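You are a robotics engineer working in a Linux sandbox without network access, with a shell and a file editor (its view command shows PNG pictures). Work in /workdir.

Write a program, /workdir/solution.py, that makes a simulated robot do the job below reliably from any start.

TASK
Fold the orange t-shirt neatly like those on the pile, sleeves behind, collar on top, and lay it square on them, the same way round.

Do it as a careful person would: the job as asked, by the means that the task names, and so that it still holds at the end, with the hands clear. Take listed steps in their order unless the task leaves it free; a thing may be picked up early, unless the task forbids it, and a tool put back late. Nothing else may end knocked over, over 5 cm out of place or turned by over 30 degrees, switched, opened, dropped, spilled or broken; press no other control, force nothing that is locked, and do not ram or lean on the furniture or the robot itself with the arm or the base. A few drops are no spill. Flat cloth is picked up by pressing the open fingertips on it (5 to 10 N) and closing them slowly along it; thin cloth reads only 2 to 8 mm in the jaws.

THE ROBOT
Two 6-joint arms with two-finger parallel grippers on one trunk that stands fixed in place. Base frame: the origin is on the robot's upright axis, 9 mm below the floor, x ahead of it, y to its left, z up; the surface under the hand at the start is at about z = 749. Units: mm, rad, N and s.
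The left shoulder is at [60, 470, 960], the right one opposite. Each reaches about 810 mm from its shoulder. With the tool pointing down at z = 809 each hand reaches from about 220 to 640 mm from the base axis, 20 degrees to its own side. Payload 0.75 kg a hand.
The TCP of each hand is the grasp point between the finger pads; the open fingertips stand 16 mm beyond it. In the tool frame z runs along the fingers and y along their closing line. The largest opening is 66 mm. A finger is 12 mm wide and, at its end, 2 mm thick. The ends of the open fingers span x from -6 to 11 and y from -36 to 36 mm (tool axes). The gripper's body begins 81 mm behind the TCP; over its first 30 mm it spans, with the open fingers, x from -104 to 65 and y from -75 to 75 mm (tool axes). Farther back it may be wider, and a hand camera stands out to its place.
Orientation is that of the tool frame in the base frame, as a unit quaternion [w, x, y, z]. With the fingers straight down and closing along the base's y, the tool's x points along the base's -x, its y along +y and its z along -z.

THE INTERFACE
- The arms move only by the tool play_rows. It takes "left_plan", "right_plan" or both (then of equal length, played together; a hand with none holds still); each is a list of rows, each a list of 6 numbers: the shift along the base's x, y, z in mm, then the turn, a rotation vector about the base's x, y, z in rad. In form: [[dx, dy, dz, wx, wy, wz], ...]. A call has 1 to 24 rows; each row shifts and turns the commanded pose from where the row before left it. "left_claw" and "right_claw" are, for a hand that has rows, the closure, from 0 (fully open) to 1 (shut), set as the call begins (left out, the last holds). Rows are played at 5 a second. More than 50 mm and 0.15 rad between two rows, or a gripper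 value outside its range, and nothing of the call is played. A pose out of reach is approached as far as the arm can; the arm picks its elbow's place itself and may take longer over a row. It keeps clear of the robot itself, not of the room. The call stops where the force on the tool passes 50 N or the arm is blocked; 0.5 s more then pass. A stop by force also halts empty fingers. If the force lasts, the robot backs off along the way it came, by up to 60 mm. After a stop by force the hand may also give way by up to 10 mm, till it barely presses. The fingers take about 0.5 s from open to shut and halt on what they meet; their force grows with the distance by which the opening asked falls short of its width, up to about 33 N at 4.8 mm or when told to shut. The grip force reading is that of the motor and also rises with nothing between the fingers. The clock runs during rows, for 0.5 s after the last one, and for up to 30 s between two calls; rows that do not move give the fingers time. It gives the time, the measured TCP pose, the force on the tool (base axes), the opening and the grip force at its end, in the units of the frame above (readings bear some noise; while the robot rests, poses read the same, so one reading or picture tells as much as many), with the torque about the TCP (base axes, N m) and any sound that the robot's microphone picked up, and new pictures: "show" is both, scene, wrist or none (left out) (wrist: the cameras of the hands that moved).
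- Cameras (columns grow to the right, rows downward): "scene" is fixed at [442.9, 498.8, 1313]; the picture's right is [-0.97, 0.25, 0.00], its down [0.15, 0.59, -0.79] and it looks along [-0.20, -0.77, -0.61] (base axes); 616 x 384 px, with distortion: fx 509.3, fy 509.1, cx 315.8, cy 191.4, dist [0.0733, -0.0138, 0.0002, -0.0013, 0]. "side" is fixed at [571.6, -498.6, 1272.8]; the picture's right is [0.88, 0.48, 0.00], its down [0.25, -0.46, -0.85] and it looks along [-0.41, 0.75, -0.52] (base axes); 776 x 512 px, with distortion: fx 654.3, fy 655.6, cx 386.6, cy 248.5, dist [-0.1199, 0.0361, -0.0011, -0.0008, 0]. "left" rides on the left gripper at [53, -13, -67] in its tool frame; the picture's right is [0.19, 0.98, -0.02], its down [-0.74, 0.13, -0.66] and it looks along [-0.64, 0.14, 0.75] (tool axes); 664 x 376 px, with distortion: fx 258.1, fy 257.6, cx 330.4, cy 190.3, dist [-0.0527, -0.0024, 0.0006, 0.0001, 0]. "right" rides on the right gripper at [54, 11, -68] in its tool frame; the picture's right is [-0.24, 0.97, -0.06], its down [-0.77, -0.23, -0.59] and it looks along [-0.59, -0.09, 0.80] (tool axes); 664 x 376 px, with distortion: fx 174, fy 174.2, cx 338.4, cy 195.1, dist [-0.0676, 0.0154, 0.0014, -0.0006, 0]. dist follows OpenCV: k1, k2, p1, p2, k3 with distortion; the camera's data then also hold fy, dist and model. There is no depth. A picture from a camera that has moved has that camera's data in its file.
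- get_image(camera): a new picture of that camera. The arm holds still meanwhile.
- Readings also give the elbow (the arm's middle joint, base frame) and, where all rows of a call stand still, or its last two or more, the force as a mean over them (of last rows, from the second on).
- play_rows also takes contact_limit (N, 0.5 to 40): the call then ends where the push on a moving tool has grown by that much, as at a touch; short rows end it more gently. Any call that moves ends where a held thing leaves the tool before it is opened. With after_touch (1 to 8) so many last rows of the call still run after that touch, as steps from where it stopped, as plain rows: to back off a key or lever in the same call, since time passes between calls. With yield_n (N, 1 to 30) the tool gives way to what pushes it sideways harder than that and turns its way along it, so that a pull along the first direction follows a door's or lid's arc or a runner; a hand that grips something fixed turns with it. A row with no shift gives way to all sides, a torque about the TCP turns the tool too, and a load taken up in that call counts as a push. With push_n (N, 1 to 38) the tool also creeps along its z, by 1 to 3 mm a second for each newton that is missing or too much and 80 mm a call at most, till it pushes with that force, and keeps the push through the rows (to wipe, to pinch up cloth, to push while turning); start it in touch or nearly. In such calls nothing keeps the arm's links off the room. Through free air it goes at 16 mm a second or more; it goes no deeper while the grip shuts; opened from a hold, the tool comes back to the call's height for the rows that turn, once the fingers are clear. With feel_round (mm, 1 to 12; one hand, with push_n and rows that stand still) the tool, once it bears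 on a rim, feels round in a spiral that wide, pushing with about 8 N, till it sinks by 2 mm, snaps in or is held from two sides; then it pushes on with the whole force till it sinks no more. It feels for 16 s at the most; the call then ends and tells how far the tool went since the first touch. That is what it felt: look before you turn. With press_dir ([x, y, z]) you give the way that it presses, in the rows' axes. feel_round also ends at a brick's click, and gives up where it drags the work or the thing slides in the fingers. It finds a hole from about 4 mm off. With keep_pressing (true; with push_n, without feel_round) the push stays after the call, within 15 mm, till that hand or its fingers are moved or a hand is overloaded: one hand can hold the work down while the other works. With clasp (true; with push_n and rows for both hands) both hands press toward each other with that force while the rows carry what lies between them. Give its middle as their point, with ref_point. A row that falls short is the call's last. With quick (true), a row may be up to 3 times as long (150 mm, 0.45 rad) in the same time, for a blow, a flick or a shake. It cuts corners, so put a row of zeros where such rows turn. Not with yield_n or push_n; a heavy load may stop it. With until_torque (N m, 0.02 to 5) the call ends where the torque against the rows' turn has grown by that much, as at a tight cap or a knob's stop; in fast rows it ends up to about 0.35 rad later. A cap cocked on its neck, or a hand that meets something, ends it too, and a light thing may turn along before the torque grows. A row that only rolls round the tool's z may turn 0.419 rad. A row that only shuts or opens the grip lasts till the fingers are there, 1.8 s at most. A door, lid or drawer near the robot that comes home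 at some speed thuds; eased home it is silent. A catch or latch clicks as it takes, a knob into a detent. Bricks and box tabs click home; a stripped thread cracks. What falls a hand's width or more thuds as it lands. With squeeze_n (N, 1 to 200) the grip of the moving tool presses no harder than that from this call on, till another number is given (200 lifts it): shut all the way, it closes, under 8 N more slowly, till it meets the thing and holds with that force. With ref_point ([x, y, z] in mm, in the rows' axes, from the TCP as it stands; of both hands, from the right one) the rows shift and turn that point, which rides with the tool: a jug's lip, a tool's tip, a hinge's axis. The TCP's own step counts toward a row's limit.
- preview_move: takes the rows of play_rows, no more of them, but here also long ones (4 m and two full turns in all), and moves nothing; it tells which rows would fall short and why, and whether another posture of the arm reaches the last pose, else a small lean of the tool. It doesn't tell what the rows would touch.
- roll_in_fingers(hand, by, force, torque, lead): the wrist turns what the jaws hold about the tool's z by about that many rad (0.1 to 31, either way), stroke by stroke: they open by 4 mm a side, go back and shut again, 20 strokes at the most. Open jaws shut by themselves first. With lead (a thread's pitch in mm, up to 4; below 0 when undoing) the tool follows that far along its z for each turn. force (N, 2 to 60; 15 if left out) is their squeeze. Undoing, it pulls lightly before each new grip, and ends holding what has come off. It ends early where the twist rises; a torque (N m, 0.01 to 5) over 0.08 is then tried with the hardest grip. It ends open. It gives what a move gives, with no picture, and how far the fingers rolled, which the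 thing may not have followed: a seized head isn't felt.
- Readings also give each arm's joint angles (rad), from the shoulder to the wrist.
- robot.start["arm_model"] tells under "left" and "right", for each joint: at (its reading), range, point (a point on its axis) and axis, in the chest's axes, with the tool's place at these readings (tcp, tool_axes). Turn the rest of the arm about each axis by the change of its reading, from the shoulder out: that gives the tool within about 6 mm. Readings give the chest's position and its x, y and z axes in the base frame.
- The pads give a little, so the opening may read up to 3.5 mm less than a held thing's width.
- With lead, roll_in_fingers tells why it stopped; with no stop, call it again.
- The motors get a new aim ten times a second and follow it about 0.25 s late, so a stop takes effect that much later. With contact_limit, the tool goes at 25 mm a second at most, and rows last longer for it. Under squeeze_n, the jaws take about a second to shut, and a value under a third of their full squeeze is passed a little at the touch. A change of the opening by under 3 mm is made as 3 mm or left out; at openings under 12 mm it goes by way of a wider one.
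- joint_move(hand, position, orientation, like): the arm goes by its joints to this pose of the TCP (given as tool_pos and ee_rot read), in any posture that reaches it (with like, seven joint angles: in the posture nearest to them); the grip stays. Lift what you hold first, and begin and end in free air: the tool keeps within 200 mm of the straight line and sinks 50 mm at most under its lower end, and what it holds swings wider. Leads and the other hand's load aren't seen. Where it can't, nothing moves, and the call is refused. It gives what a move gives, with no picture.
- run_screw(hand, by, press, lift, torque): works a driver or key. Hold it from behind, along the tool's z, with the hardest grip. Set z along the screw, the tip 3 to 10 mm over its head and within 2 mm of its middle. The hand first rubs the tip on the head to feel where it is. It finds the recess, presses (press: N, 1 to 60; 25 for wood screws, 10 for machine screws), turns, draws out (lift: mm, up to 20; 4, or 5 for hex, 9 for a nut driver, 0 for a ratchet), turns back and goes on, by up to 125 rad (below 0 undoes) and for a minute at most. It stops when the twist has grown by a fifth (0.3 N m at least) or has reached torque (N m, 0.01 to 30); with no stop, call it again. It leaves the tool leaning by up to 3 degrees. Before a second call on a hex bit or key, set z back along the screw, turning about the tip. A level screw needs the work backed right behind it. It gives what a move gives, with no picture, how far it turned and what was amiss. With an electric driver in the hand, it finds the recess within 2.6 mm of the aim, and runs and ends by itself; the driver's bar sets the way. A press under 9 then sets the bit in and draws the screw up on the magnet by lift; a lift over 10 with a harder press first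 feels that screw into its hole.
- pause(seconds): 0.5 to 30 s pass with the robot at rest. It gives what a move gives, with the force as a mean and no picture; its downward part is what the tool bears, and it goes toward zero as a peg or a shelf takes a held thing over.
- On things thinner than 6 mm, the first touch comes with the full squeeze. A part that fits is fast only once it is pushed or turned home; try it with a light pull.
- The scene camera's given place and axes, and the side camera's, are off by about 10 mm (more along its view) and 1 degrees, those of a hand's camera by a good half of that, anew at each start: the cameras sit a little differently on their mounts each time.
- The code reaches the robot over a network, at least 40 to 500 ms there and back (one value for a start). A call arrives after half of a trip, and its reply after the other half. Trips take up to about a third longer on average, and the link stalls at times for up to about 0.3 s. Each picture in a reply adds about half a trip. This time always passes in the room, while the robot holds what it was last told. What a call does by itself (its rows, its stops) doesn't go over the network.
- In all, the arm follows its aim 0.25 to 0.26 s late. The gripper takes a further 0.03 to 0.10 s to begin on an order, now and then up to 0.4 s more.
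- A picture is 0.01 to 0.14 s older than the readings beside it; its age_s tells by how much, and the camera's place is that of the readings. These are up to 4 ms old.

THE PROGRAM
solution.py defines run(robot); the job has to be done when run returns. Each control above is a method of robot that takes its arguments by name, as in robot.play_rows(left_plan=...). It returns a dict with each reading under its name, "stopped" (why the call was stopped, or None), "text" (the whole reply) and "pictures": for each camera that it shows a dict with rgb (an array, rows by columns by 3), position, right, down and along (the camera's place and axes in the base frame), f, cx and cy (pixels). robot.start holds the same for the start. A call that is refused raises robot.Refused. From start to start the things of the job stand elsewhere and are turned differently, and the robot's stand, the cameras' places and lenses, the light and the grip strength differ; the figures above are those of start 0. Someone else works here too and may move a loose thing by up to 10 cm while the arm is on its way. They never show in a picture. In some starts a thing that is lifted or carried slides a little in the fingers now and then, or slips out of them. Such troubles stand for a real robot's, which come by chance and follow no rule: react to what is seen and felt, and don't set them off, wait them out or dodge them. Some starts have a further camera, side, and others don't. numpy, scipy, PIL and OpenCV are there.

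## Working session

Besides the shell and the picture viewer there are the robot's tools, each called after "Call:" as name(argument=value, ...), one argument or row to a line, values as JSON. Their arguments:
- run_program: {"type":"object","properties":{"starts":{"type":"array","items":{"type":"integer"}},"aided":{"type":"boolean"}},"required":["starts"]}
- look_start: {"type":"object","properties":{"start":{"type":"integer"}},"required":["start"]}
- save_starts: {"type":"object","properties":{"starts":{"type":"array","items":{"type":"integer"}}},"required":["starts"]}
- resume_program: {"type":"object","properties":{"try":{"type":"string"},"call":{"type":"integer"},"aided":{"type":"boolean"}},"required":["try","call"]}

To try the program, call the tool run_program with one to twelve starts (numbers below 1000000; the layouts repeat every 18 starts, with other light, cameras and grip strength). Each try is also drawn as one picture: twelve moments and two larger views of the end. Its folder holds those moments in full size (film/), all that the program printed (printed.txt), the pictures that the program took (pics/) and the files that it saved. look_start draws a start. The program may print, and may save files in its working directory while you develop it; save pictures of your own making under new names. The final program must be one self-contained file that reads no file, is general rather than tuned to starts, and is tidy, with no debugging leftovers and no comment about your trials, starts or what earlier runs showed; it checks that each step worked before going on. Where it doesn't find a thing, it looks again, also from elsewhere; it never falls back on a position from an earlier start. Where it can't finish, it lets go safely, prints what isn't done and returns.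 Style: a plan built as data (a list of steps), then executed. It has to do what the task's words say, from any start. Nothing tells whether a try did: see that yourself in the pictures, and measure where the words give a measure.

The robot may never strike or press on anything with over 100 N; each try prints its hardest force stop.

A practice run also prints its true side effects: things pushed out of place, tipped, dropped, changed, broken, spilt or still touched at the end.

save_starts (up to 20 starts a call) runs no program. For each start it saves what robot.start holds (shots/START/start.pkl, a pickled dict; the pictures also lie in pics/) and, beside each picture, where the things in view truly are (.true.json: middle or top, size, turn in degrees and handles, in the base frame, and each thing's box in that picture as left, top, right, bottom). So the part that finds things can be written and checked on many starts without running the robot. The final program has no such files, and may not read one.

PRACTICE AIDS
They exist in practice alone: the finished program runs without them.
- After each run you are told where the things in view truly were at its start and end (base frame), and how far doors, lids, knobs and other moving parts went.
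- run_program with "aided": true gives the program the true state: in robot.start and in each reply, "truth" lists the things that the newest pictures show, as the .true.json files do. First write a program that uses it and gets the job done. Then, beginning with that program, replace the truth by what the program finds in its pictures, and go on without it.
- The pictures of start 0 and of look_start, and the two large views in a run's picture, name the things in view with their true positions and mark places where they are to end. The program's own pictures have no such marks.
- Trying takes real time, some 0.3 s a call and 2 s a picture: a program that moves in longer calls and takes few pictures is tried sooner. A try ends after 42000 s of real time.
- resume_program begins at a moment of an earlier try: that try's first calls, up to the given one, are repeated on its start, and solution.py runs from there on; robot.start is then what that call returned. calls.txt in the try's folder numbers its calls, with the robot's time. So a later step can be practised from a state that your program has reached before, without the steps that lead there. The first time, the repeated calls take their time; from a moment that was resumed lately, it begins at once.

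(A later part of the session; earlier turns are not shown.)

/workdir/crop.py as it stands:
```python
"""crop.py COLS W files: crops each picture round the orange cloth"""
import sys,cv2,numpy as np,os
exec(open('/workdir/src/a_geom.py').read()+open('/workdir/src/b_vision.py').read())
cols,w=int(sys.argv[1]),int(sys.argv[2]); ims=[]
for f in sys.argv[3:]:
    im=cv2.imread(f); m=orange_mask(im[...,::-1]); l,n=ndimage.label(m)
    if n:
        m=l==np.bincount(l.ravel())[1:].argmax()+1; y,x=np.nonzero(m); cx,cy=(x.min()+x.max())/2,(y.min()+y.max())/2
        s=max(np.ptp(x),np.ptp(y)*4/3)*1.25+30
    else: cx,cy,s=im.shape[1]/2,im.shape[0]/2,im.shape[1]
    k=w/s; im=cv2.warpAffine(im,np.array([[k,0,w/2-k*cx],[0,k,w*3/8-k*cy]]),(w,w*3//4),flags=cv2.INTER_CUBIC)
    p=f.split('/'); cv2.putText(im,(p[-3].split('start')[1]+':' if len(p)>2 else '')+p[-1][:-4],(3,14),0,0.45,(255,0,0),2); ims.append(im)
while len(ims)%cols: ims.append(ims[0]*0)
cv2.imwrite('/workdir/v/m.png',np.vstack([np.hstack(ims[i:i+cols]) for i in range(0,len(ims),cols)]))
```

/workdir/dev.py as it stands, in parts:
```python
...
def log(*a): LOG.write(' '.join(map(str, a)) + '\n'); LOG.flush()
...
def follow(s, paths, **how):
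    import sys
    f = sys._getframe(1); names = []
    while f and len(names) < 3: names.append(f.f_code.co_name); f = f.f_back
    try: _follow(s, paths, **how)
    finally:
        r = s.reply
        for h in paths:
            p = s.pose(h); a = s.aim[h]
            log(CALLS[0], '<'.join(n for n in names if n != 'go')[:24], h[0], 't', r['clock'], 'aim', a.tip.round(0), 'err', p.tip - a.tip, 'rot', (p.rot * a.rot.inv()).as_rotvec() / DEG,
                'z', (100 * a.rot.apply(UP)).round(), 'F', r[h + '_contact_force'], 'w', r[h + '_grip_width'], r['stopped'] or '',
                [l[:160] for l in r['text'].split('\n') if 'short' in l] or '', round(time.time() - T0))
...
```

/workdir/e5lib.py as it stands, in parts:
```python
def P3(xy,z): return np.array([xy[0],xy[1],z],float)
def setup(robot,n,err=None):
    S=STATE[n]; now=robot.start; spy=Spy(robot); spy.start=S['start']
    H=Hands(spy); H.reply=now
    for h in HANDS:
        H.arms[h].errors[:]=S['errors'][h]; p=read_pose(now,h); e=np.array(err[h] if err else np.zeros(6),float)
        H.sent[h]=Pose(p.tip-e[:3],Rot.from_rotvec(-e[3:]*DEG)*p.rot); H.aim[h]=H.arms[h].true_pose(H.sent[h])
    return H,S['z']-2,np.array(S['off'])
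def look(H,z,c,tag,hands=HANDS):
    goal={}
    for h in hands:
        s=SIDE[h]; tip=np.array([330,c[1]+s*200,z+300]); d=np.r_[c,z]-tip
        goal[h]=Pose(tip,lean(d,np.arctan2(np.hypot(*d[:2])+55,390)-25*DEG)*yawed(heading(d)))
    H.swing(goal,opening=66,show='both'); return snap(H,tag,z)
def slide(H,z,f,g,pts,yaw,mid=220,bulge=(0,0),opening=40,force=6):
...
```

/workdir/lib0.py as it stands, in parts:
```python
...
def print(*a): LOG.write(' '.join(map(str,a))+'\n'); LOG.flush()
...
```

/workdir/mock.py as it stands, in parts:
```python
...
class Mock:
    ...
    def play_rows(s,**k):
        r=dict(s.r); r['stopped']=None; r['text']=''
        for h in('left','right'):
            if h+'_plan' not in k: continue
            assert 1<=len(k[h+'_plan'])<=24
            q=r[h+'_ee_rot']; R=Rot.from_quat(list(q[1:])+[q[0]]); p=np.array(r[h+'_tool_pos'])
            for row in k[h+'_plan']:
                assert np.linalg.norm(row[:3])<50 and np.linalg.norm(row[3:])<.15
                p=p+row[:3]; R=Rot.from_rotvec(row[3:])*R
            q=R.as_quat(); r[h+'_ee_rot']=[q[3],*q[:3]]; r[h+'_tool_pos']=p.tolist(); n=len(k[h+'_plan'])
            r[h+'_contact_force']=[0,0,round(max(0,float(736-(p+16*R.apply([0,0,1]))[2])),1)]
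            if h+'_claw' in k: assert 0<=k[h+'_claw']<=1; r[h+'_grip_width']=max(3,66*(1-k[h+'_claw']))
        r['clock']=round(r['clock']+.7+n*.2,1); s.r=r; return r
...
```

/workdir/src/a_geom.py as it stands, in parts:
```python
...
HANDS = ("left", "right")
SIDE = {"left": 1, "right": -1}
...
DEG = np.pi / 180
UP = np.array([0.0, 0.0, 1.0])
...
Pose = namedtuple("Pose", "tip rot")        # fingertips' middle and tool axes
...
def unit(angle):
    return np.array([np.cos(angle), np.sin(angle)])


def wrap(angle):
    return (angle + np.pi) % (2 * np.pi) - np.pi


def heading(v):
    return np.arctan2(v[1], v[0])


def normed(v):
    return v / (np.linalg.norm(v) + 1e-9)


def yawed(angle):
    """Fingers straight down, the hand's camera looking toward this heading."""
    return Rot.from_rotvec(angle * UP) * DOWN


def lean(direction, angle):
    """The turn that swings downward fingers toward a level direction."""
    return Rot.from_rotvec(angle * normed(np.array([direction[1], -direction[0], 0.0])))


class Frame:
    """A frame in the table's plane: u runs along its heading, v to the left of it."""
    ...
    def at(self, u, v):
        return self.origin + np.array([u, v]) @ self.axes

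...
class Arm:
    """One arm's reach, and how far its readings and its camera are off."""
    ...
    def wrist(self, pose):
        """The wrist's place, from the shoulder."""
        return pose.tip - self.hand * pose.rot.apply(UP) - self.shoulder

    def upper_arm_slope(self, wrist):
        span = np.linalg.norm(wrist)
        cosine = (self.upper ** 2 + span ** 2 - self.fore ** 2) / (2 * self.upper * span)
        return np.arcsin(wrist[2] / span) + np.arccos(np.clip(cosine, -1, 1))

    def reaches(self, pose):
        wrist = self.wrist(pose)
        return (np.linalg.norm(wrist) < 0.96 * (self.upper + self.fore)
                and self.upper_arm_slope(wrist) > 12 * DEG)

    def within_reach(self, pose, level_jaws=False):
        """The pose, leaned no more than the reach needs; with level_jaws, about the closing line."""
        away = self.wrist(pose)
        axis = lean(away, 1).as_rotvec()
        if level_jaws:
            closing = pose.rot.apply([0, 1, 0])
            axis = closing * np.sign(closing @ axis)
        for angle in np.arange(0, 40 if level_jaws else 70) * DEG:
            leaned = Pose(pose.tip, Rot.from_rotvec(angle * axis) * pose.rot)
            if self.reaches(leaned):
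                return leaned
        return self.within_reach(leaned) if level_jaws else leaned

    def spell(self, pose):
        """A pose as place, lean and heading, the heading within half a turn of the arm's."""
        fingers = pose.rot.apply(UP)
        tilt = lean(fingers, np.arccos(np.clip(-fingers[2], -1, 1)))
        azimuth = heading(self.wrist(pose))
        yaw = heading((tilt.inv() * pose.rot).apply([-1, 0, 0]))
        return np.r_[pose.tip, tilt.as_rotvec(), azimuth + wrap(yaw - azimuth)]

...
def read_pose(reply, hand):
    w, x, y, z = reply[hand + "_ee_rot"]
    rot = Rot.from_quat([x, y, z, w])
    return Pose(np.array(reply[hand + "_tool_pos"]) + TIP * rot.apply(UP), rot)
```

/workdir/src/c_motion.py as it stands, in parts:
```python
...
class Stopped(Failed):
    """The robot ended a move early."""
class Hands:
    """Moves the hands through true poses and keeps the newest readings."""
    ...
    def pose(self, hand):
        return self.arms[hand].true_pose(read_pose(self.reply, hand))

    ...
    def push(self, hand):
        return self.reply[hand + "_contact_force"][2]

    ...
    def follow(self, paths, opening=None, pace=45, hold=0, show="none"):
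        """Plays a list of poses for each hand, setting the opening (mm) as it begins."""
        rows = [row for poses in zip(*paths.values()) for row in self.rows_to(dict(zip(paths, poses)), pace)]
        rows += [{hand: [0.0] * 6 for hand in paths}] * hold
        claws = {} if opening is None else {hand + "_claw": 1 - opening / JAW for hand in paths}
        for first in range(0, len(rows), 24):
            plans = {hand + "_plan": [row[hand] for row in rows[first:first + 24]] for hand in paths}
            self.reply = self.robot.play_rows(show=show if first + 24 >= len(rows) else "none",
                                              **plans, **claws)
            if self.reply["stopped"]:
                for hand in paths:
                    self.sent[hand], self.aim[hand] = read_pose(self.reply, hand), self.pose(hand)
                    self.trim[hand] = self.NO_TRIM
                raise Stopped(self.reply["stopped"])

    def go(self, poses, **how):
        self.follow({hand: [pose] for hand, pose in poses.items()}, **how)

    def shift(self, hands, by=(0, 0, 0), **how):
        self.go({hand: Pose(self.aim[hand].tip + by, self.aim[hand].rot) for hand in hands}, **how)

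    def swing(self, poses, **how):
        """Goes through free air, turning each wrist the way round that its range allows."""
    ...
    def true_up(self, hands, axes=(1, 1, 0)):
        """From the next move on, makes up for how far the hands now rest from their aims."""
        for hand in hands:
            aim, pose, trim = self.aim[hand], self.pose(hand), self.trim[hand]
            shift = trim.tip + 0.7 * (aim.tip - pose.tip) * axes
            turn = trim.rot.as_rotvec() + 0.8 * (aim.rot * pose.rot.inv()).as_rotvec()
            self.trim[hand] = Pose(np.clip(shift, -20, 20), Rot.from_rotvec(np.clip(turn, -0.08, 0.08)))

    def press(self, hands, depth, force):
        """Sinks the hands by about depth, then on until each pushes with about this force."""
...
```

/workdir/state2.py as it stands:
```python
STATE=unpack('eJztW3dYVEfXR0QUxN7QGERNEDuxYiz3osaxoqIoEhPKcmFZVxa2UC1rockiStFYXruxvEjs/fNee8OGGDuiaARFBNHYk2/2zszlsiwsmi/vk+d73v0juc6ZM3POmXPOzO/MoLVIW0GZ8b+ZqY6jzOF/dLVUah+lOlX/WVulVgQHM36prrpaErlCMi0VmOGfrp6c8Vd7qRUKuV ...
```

View /workdir/v/m.png

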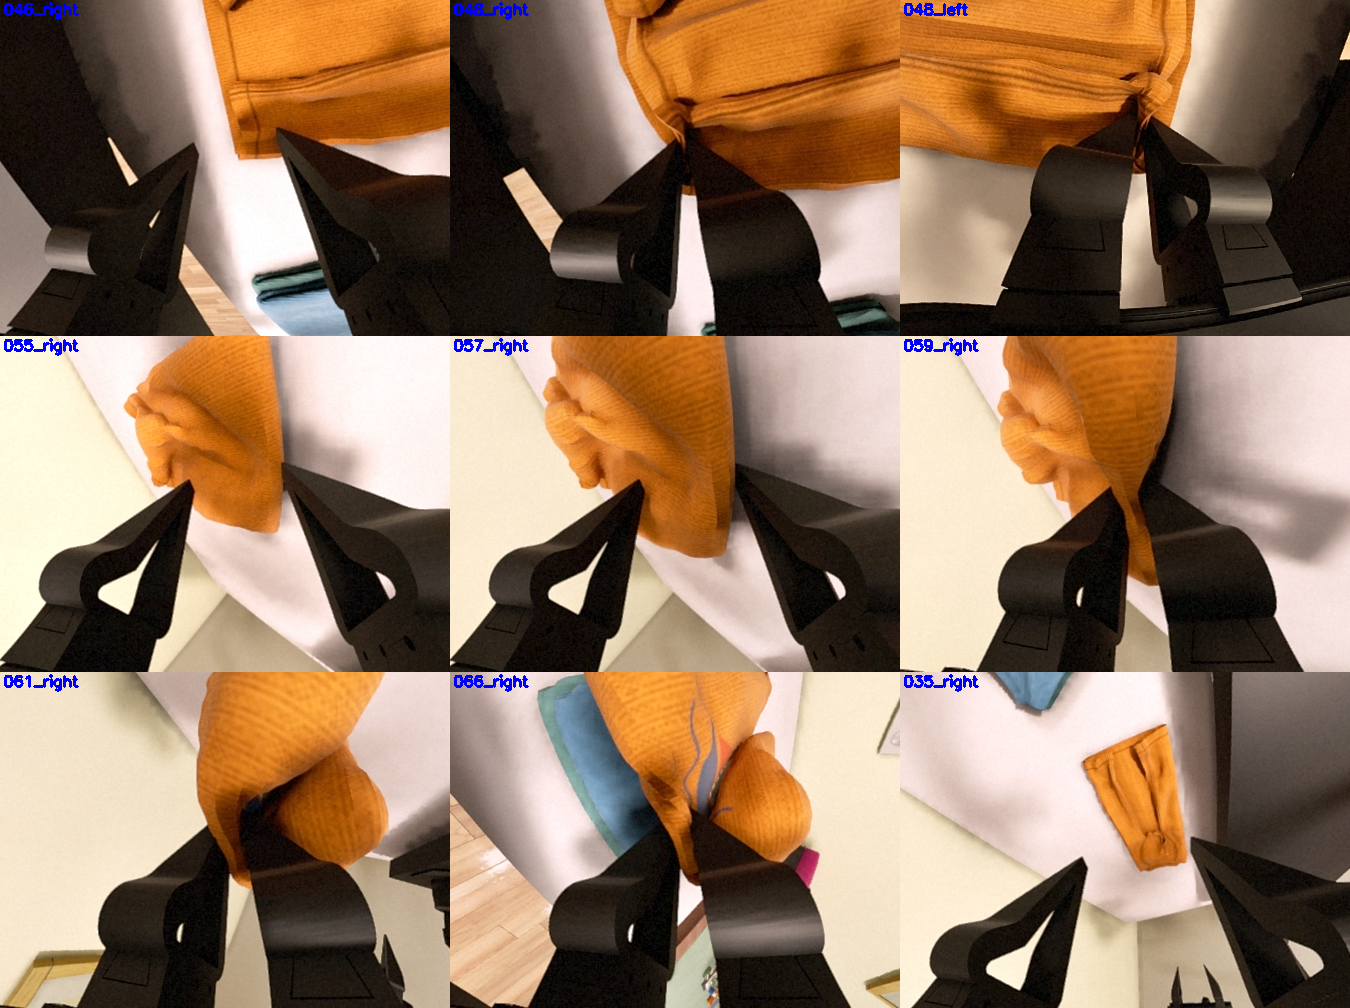

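```bash
cd /workdir && cat >> e5lib.py <<'E'
def S(xy,zz,inward,roll,tilt): return Pose(P3(xy,zz),lean(unit(inward),tilt*DEG)*yawed(inward+roll*DEG))
def scoop(H,z,grips,tilt=40,w=50,push=14):
    c,s=np.cos(tilt*DEG),np.sin(tilt*DEG)
    def W(h,d,zz): e,a,r=grips[h]; return S(e+(d+w/2*c)*unit(a),zz,a,r,tilt)
    H.swing({h:W(h,-14,z+w/2*s+35) for h in grips},opening=w); H.true_up(grips)
    H.press(grips,35,4.5); zz={h:H.aim[h].tip[2]+0.6*max(0,H.push(h)-3) for h in grips}
    H.go({h:W(h,push,zz[h]) for h in grips},pace=15,show='both')
    H.shift(grips,opening=0,hold=2,show='both')
def turnover(H,z,f,half,u0,path,skew0,skew1,low=20):
    "f: heading +x-ish frame on the centre line; path: (u, height, share of the turn)"
    def W(h,u,zz,t,v):
        s=SIDE[h]; sk=(skew0+(skew1-skew0)*t)*DEG
        return S(f.at(u,s*v),z+zz,f.angle-s*(np.pi/2-sk),s*(90-180*t),40+30*min(1,max(0,zz-25)/150))
    scoop(H,z,{h:(f.at(u0-20*np.sin(skew0*DEG),SIDE[h]*half),f.angle-SIDE[h]*(90-skew0)*DEG,SIDE[h]*90) for h in HANDS})
    n=len(path)//2
    H.follow({h:[W(h,*p,half-16) for p in path[:n]] for h in HANDS},show='both')
    H.follow({h:[W(h,*p,half-16) for p in path[n:]] for h in HANDS},show='both')
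    H.shift(HANDS,opening=20,hold=1); u,zz,_=path[-1]
    H.follow({h:[W(h,u,zz+15,1,half+15),W(h,u,zz+70,1,half+40)] for h in HANDS},pace=25)
def box(o,off):
    c=np.array(o['corners'])[:,:2]+off; c=c[np.argsort(c[:,0])]; return c[:2].mean(0),c[2:].mean(0),np.linalg.norm(c[0]-c[1]),np.linalg.norm(c[2]-c[3])
E
cat > e7.py <<'E'
def run(robot):
    H,z,off=setup(robot,2,{'left':[-2.8,-0.1,0.8,-0.4,1.9,0.1],'right':[-1.2,2.6,-8.8,-1.2,2.4,0.3]})
    f=Frame(np.array([346,-137])+off,88.5*DEG); g=Frame((650,0),181*DEG)
    slide(H,z,f,g,{'left':(330,-50),'right':(110,50)},{'left':0*DEG,'right':180*DEG},bulge=(30,20))
    o=look(H,z,g.at(220,0),'turned')
    near,far,wn,wf=box(o,off); neck=np.array(o['neck'][:2])+off
    f=Frame(neck,heading(far-neck)); L=np.linalg.norm(far-neck); log(f.origin,f.angle/DEG,L,wf)
    d=L/2-22
    turnover(H,z,f,wf/2,L-22,[(L/2+d*np.cos(np.pi*t)+4*t,20+0.8*d*np.sin(np.pi*t),t) for t in np.linspace(0,1,17)[1:]],22,-12)
    o=look(H,z,f.at(110,0),'folded')
    near,far,wn,wf=box(o,off); neck=np.array(o['neck'][:2])+off
    f=Frame(far,heading(far-neck)); log(f.origin,f.angle/DEG,wf); t=590-far[0]
    turnover(H,z,f,wf/2,-22,[(-22,60,.1),(t*.2,130,.25),(t*.6,200,.4),(t,245,.5),(t-30,220,.5),(t-100,175,.6),(t-190,90,.8),(t-260,20,1)],0,0)
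    o=look(H,z,(440,0),'flipped')
E
cat src/a_geom.py src/b_vision.py src/c_motion.py dev.py state2.py e5lib.py e7.py > solution.py; python mock.py; tail -4 /tmp/mock/log.txt | cut -c1-150
cat > lg <<'E'
#!/bin/sh
sed -E 's/\.0([],])/\1/g; s/\. / /g; s/\.\]/]/g; s/ +/ /g; s/\[ /[/g; s/<run//; s/<<module>//; s/ t [0-9.]+//; s/ rot \[[^]]*\]//; s/ [0-9]+$//; s/, /,/g' "$1" | cut -c1-${2:-260}
E
chmod +x lg
```

```text
11 press<scoop l t 29.7 aim [ 596. -168.  736.] err [-0.1  0.4  0.7] rot [-0.1  0.1 -2.4] z [-40.  71. -58.] F [0, 0, 0] w 50.0   0
12 press<scoop l t 32.2 aim [ 596. -168.  732.] err [-0.4  0.2  0.7] rot [ 0.4 -0.4 -0.2] z [ 25. -12. -96.] F [0, 0, 0] w 50.0   0
13 press<scoop l t 34.9 aim [ 596. -168.  729.] err [-0.4 -0.1  0.8] rot [-0.7  1.   1.2] z [ 71. -70. -11.] F [0, 0, 0] w 50.0   0
14 press<scoop l t 37.4 aim [ 596. -168.  725.] err [-0.4  0.3  0.8] rot [-1.9  2.5  0.1] z [ 38. -28.  88.] F [0, 0, 2.1] w 50.0   0Traceback (most recent call last):
  File "/workdir/mock.py", line 23, in <module>
    g={}; exec(compile(src,'/workdir/solution.py','exec'),g); g['run'](Mock(st))
                                                              ~~~~~~~~^^^^^^^^^^
  File "/workdir/solution.py", line 556, in run
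    turnover(H,z,f,wf/2,L-22,[(L/2+d*np.cos(np.pi*t)+4*t,20+0.8*d*np.sin(np.pi*t),t) for t in np.linspace(0,1,17)[1:]],22,-12)
    ~~~~~~~~^^^^^^^^^^^^^^^^^^^^^^^^^^^^^^^^^^^^^^^^^^^^^^^^^^^^^^^^^^^^^^^^^^^^^^^^^^^^^^^^^^^^^^^^^^^^^^^^^^^^^^^^^^^^^^^^^^
  File "/workdir/solution.py", line 540, in turnover
    scoop(H,z,{h:(f.at(u0-20*np.sin(skew0*DEG),SIDE[h]*half),f.angle-SIDE[h]*(90-skew0)*DEG,SIDE[h]*90) for h in HANDS})
    ~~~~~^^^^^^^^^^^^^^^^^^^^^^^^^^^^^^^^^^^^^^^^^^^^^^^^^^^^^^^^^^^^^^^^^^^^^^^^^^^^^^^^^^^^^^^^^^^^^^^^^^^^^^^^^^^^^^^
  File "/workdir/solution.py", line 532, in scoop
    H.press(grips,35,4.5); zz={h:H.aim[h].tip[2]+0.6*max(0,H.push(h)-3) for h in grips}
    ~~~~~~~^^^^^^^^^^^^^^
  File "/workdir/solution.py", line 426, in press
    raise Failed("the fingers found no surface to press on")
Failed: the fingers found no surface to press on
```

```bash
cd /workdir && python - <<'E'
s=open('/workdir/src/a_geom.py').read()
s=s.replace('''            if self.reaches(leaned):
                return leaned''','''            if self.reaches(leaned) or leaned.rot.apply(UP)[2] > -0.4:
                return leaned''')
open('/workdir/src/a_geom.py','w').write(s)
E
sed -i 's/float(736-/float(760-/' mock.py
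cat src/a_geom.py src/b_vision.py src/c_motion.py dev.py state2.py e5lib.py e7.py > solution.py; python mock.py; tail -2 /tmp/mock/log.txt | cut -c1-150
```

```text
35 swing<look<run r t 80.5 aim [ 330. -200. 1031.] err [ -0.3   2.5 -10.1] rot [-2.8 -0.1  0.2] z [  9.  17. -98.] F [0, 0, 0] w 66.0   0
   SHIRT flipped {'centre': [434.0, 71.0, 735.0], 'corners': [[569.0, -172.0, 736.0], [528.0, 331.0, 736.0], [190.0, 218.0, 735.0], [217.0, -114.0, 73
```

Call:
resume_program(
  try="004_start2",
  call=26,
  aided=true,
)

```text
start 2: the program crashed; ended at 73 s after 9 calls; force stops 1, the hardest at 50 N; side effects: none; picture: runs/007_start2/film.png
truly, at the start (base frame, mm): orange t-shirt middle [434.0, 71.0, 735.0], its own corners (two of the hem, then the upper outer ends) [[217.0, -114.0, 735.0], [190.0, 218.0, 735.0], [528.0, 331.0, 736.0], [569.0, -172.0, 736.0]], the middle of its top edge [636.0, 87.0, 734.0], 100% lying open; folded blue kids t-shirt middle [395.0, -358.0, 763.0]
truly, at the end (base frame, mm): orange t-shirt middle [423.0, 0.0, 740.0], its own corners (two of the hem, then the upper outer ends) [[646.0, 23.0, 743.0], [636.0, -51.0, 757.0], [322.0, 44.0, 746.0], [322.0, -17.0, 767.0]], the middle of its top edge [224.0, 7.0, 734.0], 53% lying open; folded blue kids t-shirt middle [395.0, -358.0, 763.0]; folded teal kids t-shirt middle [387.0, -355.0, 743.0]; socket switch middle [943.0, -250.0, 1020.0], turned to -7.0 degrees (shut -7.0, open 7.0)
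truly, parts that move: socket switch turns from -7 (shut) to 7 (open) degrees: -7 at the start, -7 to -7 on the way, -7 at the end
Traceback (most recent call last):
  File "solution.py", line 556, in run
    turnover(H,z,f,wf/2,L-22,[(L/2+d*np.cos(np.pi*t)+4*t,20+0.8*d*np.sin(np.pi*t),t) for t in np.linspace(0,1,17)[1:]],22,-12)
    ~~~~~~~~^^^^^^^^^^^^^^^^^^^^^^^^^^^^^^^^^^^^^^^^^^^^^^^^^^^^^^^^^^^^^^^^^^^^^^^^^^^^^^^^^^^^^^^^^^^^^^^^^^^^^^^^^^^^^^^^^^
  File "solution.py", line 540, in turnover
    scoop(H,z,{h:(f.at(u0-20*np.sin(skew0*DEG),SIDE[h]*half),f.angle-SIDE[h]*(90-skew0)*DEG,SIDE[h]*90) for h in HANDS})
    ~~~~~^^^^^^^^^^^^^^^^^^^^^^^^^^^^^^^^^^^^^^^^^^^^^^^^^^^^^^^^^^^^^^^^^^^^^^^^^^^^^^^^^^^^^^^^^^^^^^^^^^^^^^^^^^^^^^^
  File "solution.py", line 533, in scoop
    H.go({h:W(h,push,zz[h]) for h in grips},pace=15,show='both')
    ~~~~^^^^^^^^^^^^^^^^^^^^^^^^^^^^^^^^^^^^^^^^^^^^^^^^^^^^^^^^
  File "solution.py", line 393, in go
    self.follow({hand: [pose] for hand, pose in poses.items()}, **how)
    ~~~~~~~~~~~^^^^^^^^^^^^^^^^^^^^^^^^^^^^^^^^^^^^^^^^^^^^^^^^^^^^^^^
  File "solution.py", line 449, in follow
    try: _follow(s, paths, **how)
         ~~~~~~~^^^^^^^^^^^^^^^^^
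  File "solution.py", line 390, in follow
    raise Stopped(self.reply["stopped"])
<run_path>.Stopped: stopped in row 2 (left hand): the force on the tool passed its limit at 50 N (the readings are from after the stop); the commanded pose is now the measured one
```

```bash
cd /workdir; ./lg runs/007_start2/log.txt 330 | grep -v -e 'swing<look' -e 'slide'; cd runs/007_start2/pics; python /workdir/crop.py 5 300 $(ls *_scene.png | tail -11) $(ls *_right.png | tail -11 | sed -n '2,3p;6,8p;11p') $(ls *_left.png | tail -11 | sed -n '3p;6p;11p')
```

```text
 SHIRT turned {'centre': [423,0,740],'corners': [[639,-105,734],[654,78,747],[230,89,736],[229,-83,741]],'top_z': 767,'own_corners': [[646,23,743],[636,-51,757],[322,44,746],[322,-17,767]],'lies_open': 0.53,'neck': [224,7,734]}
[222.5 4.2] -2.777853343221484 422.9970449069355 183.61372497719228
7 swing<scoop<turnover l aim [622 72 782] err [-9.3 2.7 -9 ] z [21 -61 -77] F [-10.4,4.5,2.2] w 49.6
7 swing<scoop<turnover r aim [613 -102 782] err [-11.2 -1.6 -5.7] z [27 58 -77] F [-8.5,-3.5,1.4] w 50.0
8 press<scoop l aim [622 72 747] err [-0.3 -1.4 1.3] z [24 -62 -75] F [-9.7,5.8,8.1] w 49.2
8 press<scoop r aim [613 -102 747] err [-0.7 2.6 2.3] z [27 58 -77] F [-8.4,-4,8.6] w 50.0
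9 scoop<turnover l aim [638 62 751] err [0 0 0] z [34 -67 -66] F [-0.7,0,2.2] w 48.8 stopped in row 2 (left hand): the force on the tool passed its limit at 50 N (the readings are from after the stop); the commanded pose is now the measured one
9 scoop<turnover r aim [629 -88 749] err [0 0 0] z [29 59 -75] F [11.5,5,-0.1] w 49.6 stopped in row 2 (left hand): the force on the tool passed its limit at 50 N (the readings are from after the stop); the commanded pose is now the measured one
```

View /workdir/v/m.png

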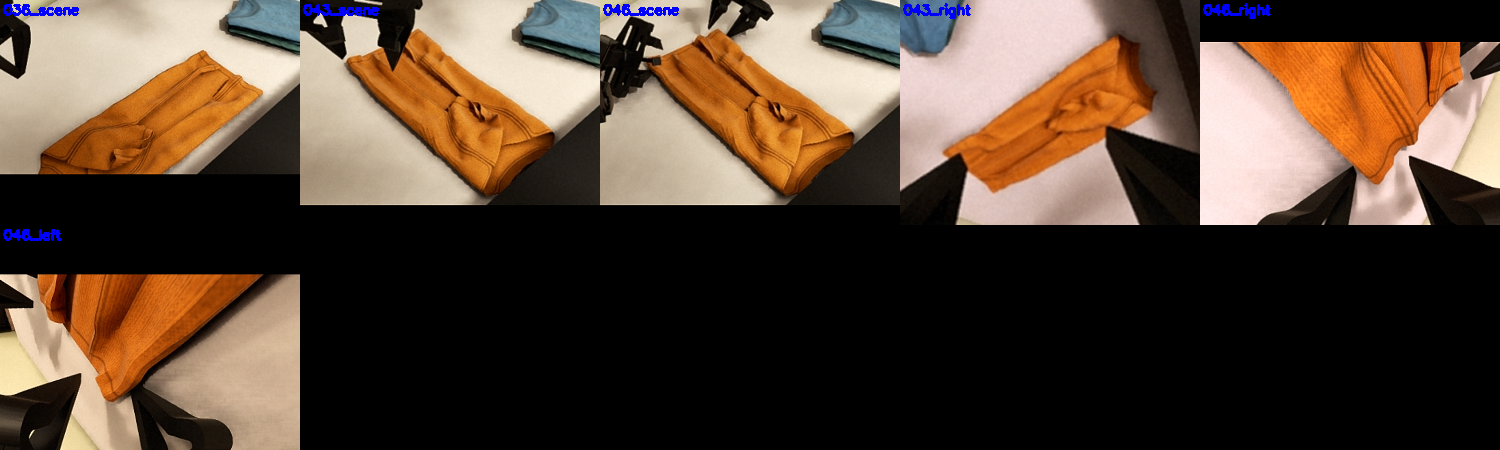

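```bash
cd /workdir && mkdir -p /tmp/mock && cat src/a_geom.py src/b_vision.py src/c_motion.py dev.py state2.py e5lib.py > /tmp/mock/lib.py && cd /tmp/mock && python - <<'E'
exec(open('lib.py').read())
st=STATE[2]['start']; a=Arm(st,'left'); print({k:np.round(st['arm_model']['left'][k],2).tolist() for k in('at','range')}, a.upper_arm_slope(a.wrist(read_pose(st,'left')))/DEG)
for xy in [(622,72),(632,47),(600,47),(600,77),(632,77)]:
  for sk in (22,35):
    p=a.within_reach(S(xy,750,(-2.8-90+sk)*DEG,90,40)); w=a.wrist(p)
    print(xy,sk,(100*p.rot.apply(UP)).round(),np.linalg.norm(w).round(),(a.upper_arm_slope(w)/DEG).round(),(p.tip+p.rot.apply([[x,y,-97] for x in(-104,0,65) for y in(-75,75)]))[:,2]-733)
E
```

```text
{'at': [0.73, 0.23, 0.0, 1.41, -0.0, 1.52, 0.73], 'range': [[-3.05, 3.05], [-1.82, 1.22], [0.0, 0.0], [0.03, 3.11], [-3.05, 3.05], [-1.83, 2.2], [-3.05, 3.05]]} 65.6227600016036
(622, 72) 22 [ 23. -62. -75.] 578.0 13.0 [141.8  42.5 139.3  40.  137.8  38.5]
(622, 72) 35 [ 34. -54. -77.] 565.0 16.0 [139.5  43.1 139.5  43.1 139.5  43.1]
(632, 47) 22 [ 36. -69. -63.] 570.0 12.0 [151.8  37.5 135.   20.7 124.5  10.2]
(632, 47) 35 [ 38. -56. -73.] 578.0 12.0 [141.5  39.8 139.1  37.4 137.6  35.9]
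(600, 47) 22 [ 21. -61. -77.] 576.0 13.0 [139.5  43.1 139.5  43.1 139.5  43.1]
(600, 47) 35 [ 34. -54. -77.] 559.0 18.0 [139.5  43.1 139.5  43.1 139.5  43.1]
(600, 77) 22 [ 21. -61. -77.] 561.0 17.0 [139.5  43.1 139.5  43.1 139.5  43.1]
(600, 77) 35 [ 34. -54. -77.] 543.0 21.0 [139.5  43.1 139.5  43.1 139.5  43.1]
(632, 77) 22 [ 27. -64. -72.] 576.0 12.0 [145.1  41.9 138.7  35.5 134.8  31.6]
(632, 77) 35 [ 34. -54. -77.] 571.0 15.0 [139.5  43.1 139.5  43.1 139.5  43.1]
```

```bash
cd /workdir && python - <<'E'
s=open('/workdir/src/a_geom.py').read()
i=s.index('    def within_reach'); j=s.index('    def spell')
s=s[:i]+'''    def within_reach(self, pose, level_jaws=False):
        """The pose, leaned outward no more than the reach needs; with level_jaws, about the closing line."""
        if self.reaches(pose):
            return pose
        fingers, away = pose.rot.apply(UP), pose.tip - self.shoulder
        farthest = lean(away, np.interp(away[2], (-180, -80), (43, 75)) * DEG).apply(-UP)
        axis = normed(np.cross(fingers, farthest))
        if level_jaws:
            closing = pose.rot.apply([0, 1, 0])
            axis = closing * np.sign(closing @ axis)
        for angle in np.linspace(0, np.arccos(min(1, fingers @ farthest)), 40):
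            leaned = Pose(pose.tip, Rot.from_rotvec(angle * axis) * pose.rot)
            if self.reaches(leaned):
                break
        return leaned

'''+s[j:]
s=s.replace("self.upper_arm_slope(wrist) > 12 * DEG","self.upper_arm_slope(wrist) > 11 * DEG")
open('/workdir/src/a_geom.py','w').write(s)
E
grep 'swing<look' runs/007_start2/log.txt | cut -c1-140
sed -i 's/def scoop(H,z,grips,tilt=40,w=50,push=14)/def scoop(H,z,grips,tilt=40,w=44,push=10)/' e5lib.py
python - <<'E'
import re
L=[l for l in open('/workdir/runs/007_start2/log.txt') if 'swing<look' in l]
err={h:[float(x) for g in re.search(r'err \[(.*?)\] rot \[(.*?)\]',l).groups() for x in g.split()] for h,l in zip(('left','right'),L)}
s=open('/workdir/e7.py').read().split('\n')
s[1]="    H,z,off=setup(robot,2,%r)"%err
s[2:5]=["    o=look(H,z,(430,0),'turned')"]
s='\n'.join(s).replace('22,-12)','33,-15)')
open('/workdir/e8.py','w').write(s)
E
cat src/a_geom.py src/b_vision.py src/c_motion.py dev.py state2.py e5lib.py e8.py > solution.py; python mock.py; tail -1 /tmp/mock/log.txt | cut -c1-50
```

```text
6 swing<look<run l t 67.7 aim [ 330.  196. 1031.] err [-2.7 -0.3 -8.1] rot [0.3 1.7 0.1] z [  8. -16. -98.] F [-0.5, -1.1, -3.0] w 65.5   84
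6 swing<look<run r t 67.7 aim [ 330. -204. 1031.] err [ 0.5  2.9 -1. ] rot [-0.2  1.6  0.7] z [  8.  16. -98.] F [4.2, 4.2, 1.5] w 65.9   84
   SHIRT flipped {'centre': [434.0, 71.0, 735.0], 
```

Call:
resume_program(
  try="007_start2",
  call=32,
  aided=true,
)

```text
start 2: the program crashed; ended at 98 s after 18 calls; force stops 0; side effects: none; picture: runs/008_start2/film.png
truly, at the start (base frame, mm): orange t-shirt middle [434.0, 71.0, 735.0], its own corners (two of the hem, then the upper outer ends) [[217.0, -114.0, 735.0], [190.0, 218.0, 735.0], [528.0, 331.0, 736.0], [569.0, -172.0, 736.0]], the middle of its top edge [636.0, 87.0, 734.0], 100% lying open; folded blue kids t-shirt middle [395.0, -358.0, 763.0]
truly, at the end (base frame, mm): orange t-shirt middle [354.0, 5.0, 745.0], its own corners (two of the hem, then the upper outer ends) [[281.0, 57.0, 752.0], [262.0, -62.0, 751.0], [322.0, 45.0, 745.0], [319.0, -13.0, 756.0]], the middle of its top edge [223.0, 7.0, 734.0], 31% lying open; folded blue kids t-shirt middle [395.0, -358.0, 763.0]; folded teal kids t-shirt middle [387.0, -355.0, 743.0]
truly, parts that move: socket switch turns from -7 (shut) to 7 (open) degrees: -7 at the start, -7 to -7 on the way, -7 at the end
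Traceback (most recent call last):
  File "solution.py", line 561, in run
    turnover(H,z,f,wf/2,-22,[(-22,60,.1),(t*.2,130,.25),(t*.6,200,.4),(t,245,.5),(t-30,220,.5),(t-100,175,.6),(t-190,90,.8),(t-260,20,1)],0,0)
    ~~~~~~~~^^^^^^^^^^^^^^^^^^^^^^^^^^^^^^^^^^^^^^^^^^^^^^^^^^^^^^^^^^^^^^^^^^^^^^^^^^^^^^^^^^^^^^^^^^^^^^^^^^^^^^^^^^^^^^^^^^^^^^^^^^^^^^^^^^
  File "solution.py", line 543, in turnover
    scoop(H,z,{h:(f.at(u0-20*np.sin(skew0*DEG),SIDE[h]*half),f.angle-SIDE[h]*(90-skew0)*DEG,SIDE[h]*90) for h in HANDS})
    ~~~~~^^^^^^^^^^^^^^^^^^^^^^^^^^^^^^^^^^^^^^^^^^^^^^^^^^^^^^^^^^^^^^^^^^^^^^^^^^^^^^^^^^^^^^^^^^^^^^^^^^^^^^^^^^^^^^^
  File "solution.py", line 535, in scoop
    H.press(grips,35,4.5); zz={h:H.aim[h].tip[2]+0.6*max(0,H.push(h)-3) for h in grips}
    ~~~~~~~^^^^^^^^^^^^^^
  File "solution.py", line 429, in press
    raise Failed("the fingers found no surface to press on")
<run_path>.Failed: the fingers found no surface to press on
```

```bash
cd /workdir; ./lg runs/008_start2/log.txt 300 | grep -v -e 'swing<look' -e 'turned'; cd runs/008_start2/pics; python /workdir/crop.py 5 300 $(ls *_scene.png | tail -10) $(ls *_right.png | tail -10 | sed -n '1,2p;5,7p;10p') $(ls *_left.png | tail -10 | sed -n '2p;5p;7p;10p')
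```

```text
[222.5 4.2] -2.777853343221484 422.9970449069355 183.61372497719228
2 swing<scoop<turnover l aim [618 75 780] err [-8.6 1.3 -6.7] z [32 -56 -77] F [-7.7,4.2,2.1] w 43.7
2 swing<scoop<turnover r aim [609 -104 780] err [-8.3 -1.7 -5.2] z [38 52 -77] F [-6.7,-3.8,2.6] w 44.0
3 press<scoop l aim [618 75 745] err [-1.1 -0.6 0.4] z [32 -56 -77] F [-7.1,3.4,4.9] w 43.3
3 press<scoop r aim [609 -104 745] err [-1 1 2.4] z [38 52 -77] F [-10,-5.8,8.9] w 44.0
4 scoop<turnover l aim [630 54 746] err [6.1 9.4 -0.6] z [34 -54 -77] F [-9.5,8,5.5] w 43.7
4 scoop<turnover r aim [623 -85 748] err [5.2 -6.5 -1.5] z [38 52 -77] F [-9.5,-6.1,5.2] w 44.0
5 shift<scoop l aim [630 54 746] err [2.9 6 -5.2] z [34 -54 -77] F [-7.6,4.2,4.4] w 3.3
5 shift<scoop r aim [623 -85 748] err [1.7 -5.1 -6.4] z [38 52 -77] F [-6.9,-3.2,2.8] w 2.2
6 turnover l aim [439 70 902] err [7.1 1.1 -9.6] z [10 -93 -35] F [6.1,-2.8,-2.7] w 3.3
6 turnover r aim [432 -82 902] err [4.7 -1.1 -10.5] z [19 92 -35] F [5.6,2.3,-3.7] w 1.9
7 turnover l aim [252 79 751] err [89.6 -3.2 121.5] z [-20 -61 -77] F [4.4,-2,-2.8] w 3.3 ['right hand out of reach,approached as far as the arm can: row 6 (row 6: joint 6 at its end (1 is at the shoulder); short by 4.0 mm and 0.017 rad)']
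7 turnover r aim [245 -73 751] err [91.6 -5.2 123.7] z [-14 63 -77] F [3.3,3.1,-3.5] w 1.9 ['right hand out of reach,approached as far as the arm can: row 6 (row 6: joint 6 at its end (1 is at the shoulder); short by 4.0 mm and 0.017 rad)']
8 shift<turnover l aim [252 79 751] err [89.2 -2.9 121.2] z [-20 -61 -77] F [-0.5,0.9,0.1] w 20.4
8 shift<turnover r aim [245 -73 751] err [89.8 -5.5 122.9] z [-14 63 -77] F [1.5,1.3,-2.8] w 20.0
9 turnover l aim [255 135 821] err [86.4 -5.9 121.8] z [-24 -76 -60] F [3.8,-1.9,-3.4] w 20.4
9 turnover r aim [242 -129 821] err [94.8 -0.4 129.5] z [-17 78 -60] F [4.7,3.2,-2.9] w 20.0
 SHIRT folded {'centre': [354,5,745],'corners': [[446,-90,740],[454,99,755],[230,89,737],[229,-83,742]],'top_z': 784,'own_corners': [[281,57,752],[262,-62,751],[322,45,745],[319,-13,756]],'lies_open': 0.31,'neck': [223,7,734]}
[448.5 1.7] -0.6309852774850744 189.16923639957952
11 swing<scoop<turnover l aim [428 94 780] err [71.7 3.1 113.3] z [-1 -64 -77] F [-8.4,6.3,-1.8] w 44.0 ['right hand out of reach,approached as far as the arm can: row 12 (row 12: the arm is stretched; short by 20.0 mm and 0.105 rad)']
11 swing<scoop<turnover r aim [426 -90 780] err [74.7 -15.5 139.3] z [1 64 -77] F [-5.3,-3.7,-0.1] w 44.0 ['right hand out of reach,approached as far as the arm can: row 12 (row 12: the arm is stretched; short by 20.0 mm and 0.105 rad)']
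12 press<scoop l aim [428 94 745] err [50.7 4.6 102.1] z [-1 -64 -77] F [4,-2.6,-2.4] w 44.0
12 press<scoop r aim [426 -90 745] err [59 -10.4 128.3] z [1 64 -77] F [9.7,6.4,-0.4] w 44.0
13 press<scoop l aim [428 94 739] err [52.9 3.4 107.7] z [-1 -64 -77] F [3,-2.1,-1] w 44.0
13 press<scoop r aim [426 -90 741] err [59.4 -10.3 130.5] z [1 64 -77] F [9.5,4.8,0] w 44.0
14 press<scoop l aim [428 94 735] err [53.7 3 110.7] z [-1 -64 -77] F [7.3,-4.5,0.2] w 44.0
14 press<scoop r aim [426 -90 737] err [60.1 -9.9 133.1] z [1 64 -77] F [8,4.8,-0.7] w 44.0
15 press<scoop l aim [428 94 731] err [53.8 2.9 114.1] z [-1 -64 -77] F [1.6,-0.6,0.3] w 44.0
15 press<scoop r aim [426 -90 733] err [59.9 -10.2 134.7] z [1 64 -77] F [6.1,4.3,0.4] w 44.0
16 press<scoop l aim [428 94 728] err [55 2.4 116.6] z [-1 -64 -77] F [3.8,-3.2,1.2] w 44.0
16 press<scoop r aim [426 -90 730] err [60.8 -9.6 137.5] z [1 64 -77] F [6,2.4,1.2] w 44.0
17 press<scoop l aim [428 94 725] err [55.4 2.2 118.8] z [-1 -64 -77] F [-0.5,0,1.4] w 44.0
17 press<scoop r aim [426 -90 727] err [61.1 -8.8 136.5] z [1 64 -77] F [6.1,3.8,0.6] w 44.0
18 press<scoop l aim [428 94 723] err [56.3 1.5 120.6] z [-1 -64 -77] F [1.5,0.4,1.8] w 44.0
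18 press<scoop r aim [426 -90 724] err [61.1 -8.9 138.1] z [1 64 -77] F [5.8,3,-0.2] w 44.0
```

View /workdir/v/m.png

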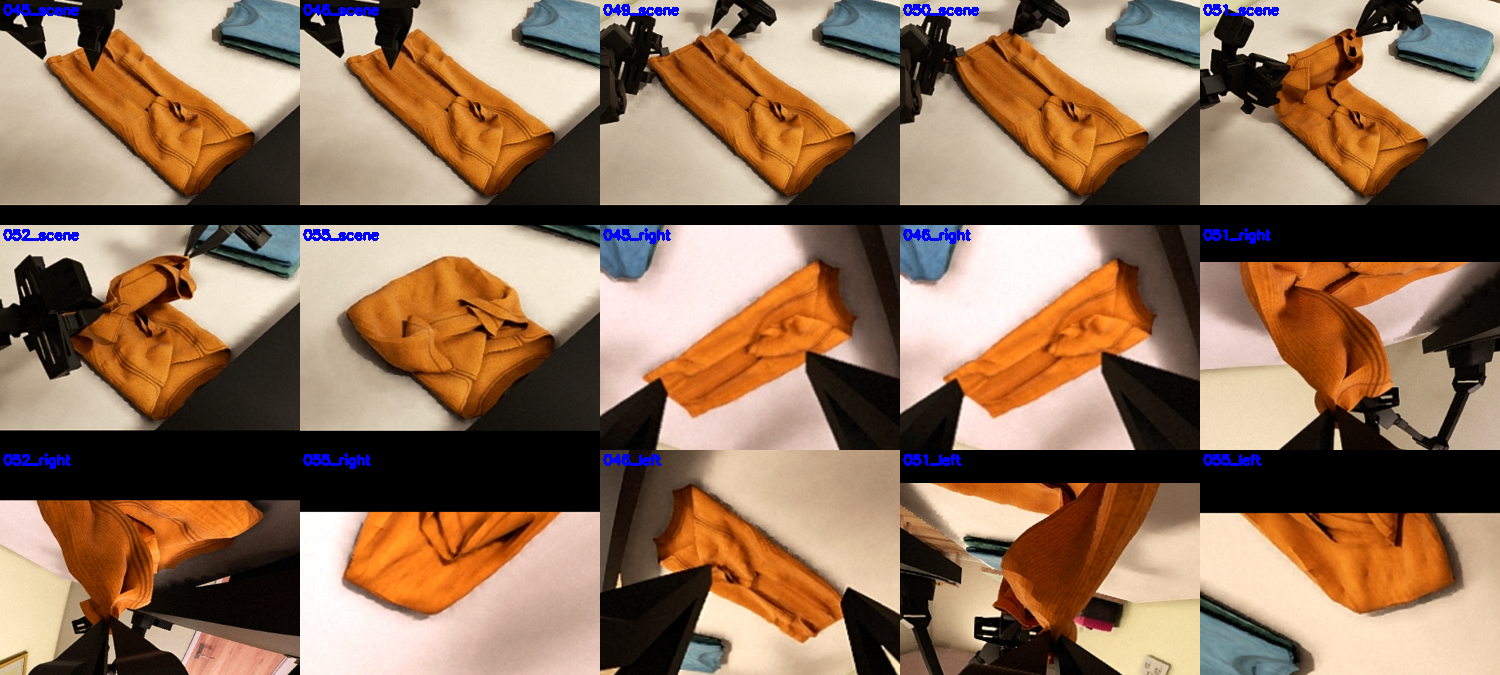

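```bash
cd /workdir && python - <<'E'
s=open('/workdir/src/c_motion.py').read()
s=s.replace('''            if self.reply["stopped"]:
''','''            if self.reply["stopped"] or "short by" in self.reply["text"]:
''').replace('raise Stopped(self.reply["stopped"])','raise Stopped(self.reply["stopped"] or "an arm fell short of its pose")')
open('/workdir/src/c_motion.py','w').write(s)
s=open('/workdir/dev.py').read()
s=s.replace("'F', r[h + '_contact_force'],","'q', (np.array(r[h + '_joint angles'][4:]) / DEG).round(), 'Fz', r[h + '_contact_force'][2],")
s+='''def wrist_angles(arm, pose):
    w, tool = arm.wrist(pose), pose.rot.apply(UP); out, sl = normed(w * [1, 1, 0]), arm.upper_arm_slope(w)
    fore = normed(w - arm.upper * (np.cos(sl) * out + np.sin(sl) * UP)); n = normed(np.cross(fore, tool)); p = np.cross(UP, out); y = pose.rot.apply([0, 1, 0])
    return np.array([np.arctan2(np.cross(p, n) @ fore, p @ n), np.arccos(fore @ tool), np.arctan2(np.cross(n, y) @ tool, n @ y)]) / DEG
_rows_to = Hands.rows_to
def rows_to(s, poses, pace):
    rows = _rows_to(s, poses, pace)
    for h in poses:
        q = wrist_angles(s.arms[h], s.aim[h])
        if abs(q[0]) > 130 or q[1] < 10 or abs(q[2]) > 168 or not s.arms[h].reaches(s.aim[h]): log('   RISK', h, s.aim[h].tip.round(), q.round(), s.arms[h].reaches(s.aim[h]))
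    return rows
Hands.rows_to = rows_to
'''
open('/workdir/dev.py','w').write(s)
E
cat >> e5lib.py <<'E'
def edgegrip(H,z,grips,tilt=20,w=50,gap=12,force=6):
    c,s=np.cos(tilt*DEG),np.sin(tilt*DEG)
    def W(h,d,zz): e,a,r=grips[h]; return S(e+(d+w/2*c)*unit(a),zz,a,r,tilt)
    H.swing({h:W(h,-gap,z+w/2*s+35) for h in grips},opening=w); H.true_up(grips)
    H.press(grips,37,force)
    H.shift(grips,(0,0,-w/2*s),opening=0,hold=2,pace=5,show='both')
def drag(H,z,e,a,roll,goal,b,tilt=38,top=90):
    "scoops the edge point e (inward heading a) and drags it to goal (inward heading b) on the pile"
    h='right'; R=[h]
    scoop(H,z,{h:(e,a,roll)},tilt=tilt,w=56,push=14); e=e+18*unit(a); goal=goal+18*unit(b); D=np.linalg.norm(goal-e)
    def W(t,zz,tl): return S(e+(goal-e)*t,z+zz,a+wrap(b-a)*min(1,2*t),roll,tl)
    H.follow({h:[W(0,top*.6,tilt),W(15/D,top,tilt+8),W(60/D,top,tilt+8)]},pace=20,show='both')
    H.follow({h:[W(.6,70,tilt+5)]},pace=25,show='both')
    H.follow({h:[W(1,62,tilt)]},pace=25,show='both')
    H.shift(R,opening=30,hold=1)
    H.follow({h:[W(1+32/D,72,tilt),W(1+40/D,130,tilt-15)]},pace=20)
E
python - <<'E'
s=open('/workdir/e8.py').read().split('\n')
open('/workdir/e9.py','w').write('\n'.join(s[:2])+'''
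    f=Frame((222.5,3),-2.4*DEG); L=423; half=87; u0=34; u1=L-36
    edgegrip(H,z,{h:(f.at(u0,SIDE[h]*half),f.angle-SIDE[h]*88*DEG,-SIDE[h]*90) for h in HANDS},tilt=12,w=44)
    def W(h,t,v=76,dz=0):
        s=SIDE[h]
        return S(f.at(u0+(u1-u0)*(1-np.cos(np.pi*t))/2,s*v),z+14+6*t+110*np.sin(np.pi*t)+dz,f.angle-s*np.interp(t,(0,.3,1),(88,65,55))*DEG,s*np.interp(t,(0,.7,1),(-90,70,80)),np.interp(t,(0,.25,.6,1),(12,22,25,38)))
    T=np.linspace(0,1,19)[1:]
    for k in range(3): H.follow({h:[W(h,t) for t in T[6*k:6*k+6]] for h in HANDS},show='both')
    H.shift(HANDS,opening=20,hold=1)
    H.follow({h:[W(h,1,110,10),W(h,1,130,70)] for h in HANDS},pace=25)
    o=look(H,z,(540,0),'folded')
''')
E
cat src/a_geom.py src/b_vision.py src/c_motion.py dev.py state2.py e5lib.py e9.py > solution.py; python mock.py; grep RISK /tmp/mock/log.txt | head -20
```

```text
(no output)
```

Call:
resume_program(
  try="007_start2",
  call=32,
  aided=true,
)

```text
start 2: the program ran to its end; ended at 90 s after 9 calls; force stops 0; side effects: none; picture: runs/009_start2/film.png
truly, at the start (base frame, mm): orange t-shirt middle [434.0, 71.0, 735.0], its own corners (two of the hem, then the upper outer ends) [[217.0, -114.0, 735.0], [190.0, 218.0, 735.0], [528.0, 331.0, 736.0], [569.0, -172.0, 736.0]], the middle of its top edge [636.0, 87.0, 734.0], 100% lying open; folded blue kids t-shirt middle [395.0, -358.0, 763.0]
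truly, at the end (base frame, mm): orange t-shirt middle [528.0, -7.0, 747.0], its own corners (two of the hem, then the upper outer ends) [[643.0, 39.0, 743.0], [635.0, -52.0, 749.0], [536.0, -13.0, 738.0], [504.0, 20.0, 756.0]], the middle of its top edge [630.0, -15.0, 741.0], 29% lying open; folded blue kids t-shirt middle [395.0, -358.0, 763.0]; folded teal kids t-shirt middle [387.0, -355.0, 743.0]
truly, parts that move: socket switch turns from -7 (shut) to 7 (open) degrees: -7 at the start, -7 to -7 on the way, -7 at the end; second socket switch turns from -7 (shut) to 7 (open) degrees: 7 at the start, 7 to 7 on the way, 7 at the end
```

```bash
cd /workdir; ./lg runs/009_start2/log.txt 300 | grep -v -e 'swing<look' -e 'turned' -e ' l aim'; cd runs/009_start2/pics; python /workdir/crop.py 4 375 $(ls *_scene.png | tail -5) $(ls *_right.png | tail -5 | sed -n '1p;5p') $(ls *_left.png | tail -1)
```

```text
1 swing<edgegrip r aim [254 -76 770] err [-3 -9.7 1.4] z [2 21 -98] q [9 40 -122] Fz 0.2 w 44.0
2 press<edgegrip r aim [254 -76 733] err [0.4 -1.1 4.9] z [2 21 -98] q [11 33 -126] Fz 10.2 w 44.4
3 shift<edgegrip r aim [254 -76 729] err [2.8 4.1 7.9] z [2 21 -98] q [12 32 -127] Fz 8.7 w 3.3
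4 run<_run_code r aim [341 -78 842] err [-4.6 1.8 -8 ] z [18 34 -92] q [12 34 -36] Fz -1.8 w 3.3
5 run<_run_code r aim [518 -85 844] err [-5.6 2.8 -5.5] z [25 38 -89] q [18 43 27] Fz 0.2 w 3.3
6 run<_run_code r aim [606 -89 751] err [-4.3 7.9 -0.3] z [37 49 -79] q [36 30 28] Fz 2.9 w 3.0
7 shift r aim [606 -89 751] err [-3.7 6.1 -1.5] z [37 49 -79] q [37 30 27] Fz 1.2 w 20.0
8 run<_run_code r aim [604 -143 821] err [-3.2 4.4 -18.1] z [37 49 -79] q [39 34 22] Fz -2.6 w 20.0
 SHIRT folded {'centre': [528,-7,747],'corners': [[638,-110,741],[645,94,748],[441,94,745],[433,-94,737]],'top_z': 771,'own_corners': [[643,39,743],[635,-52,749],[536,-13,738],[504,20,756]],'lies_open': 0.29,'neck': [630,-15,741]}
```

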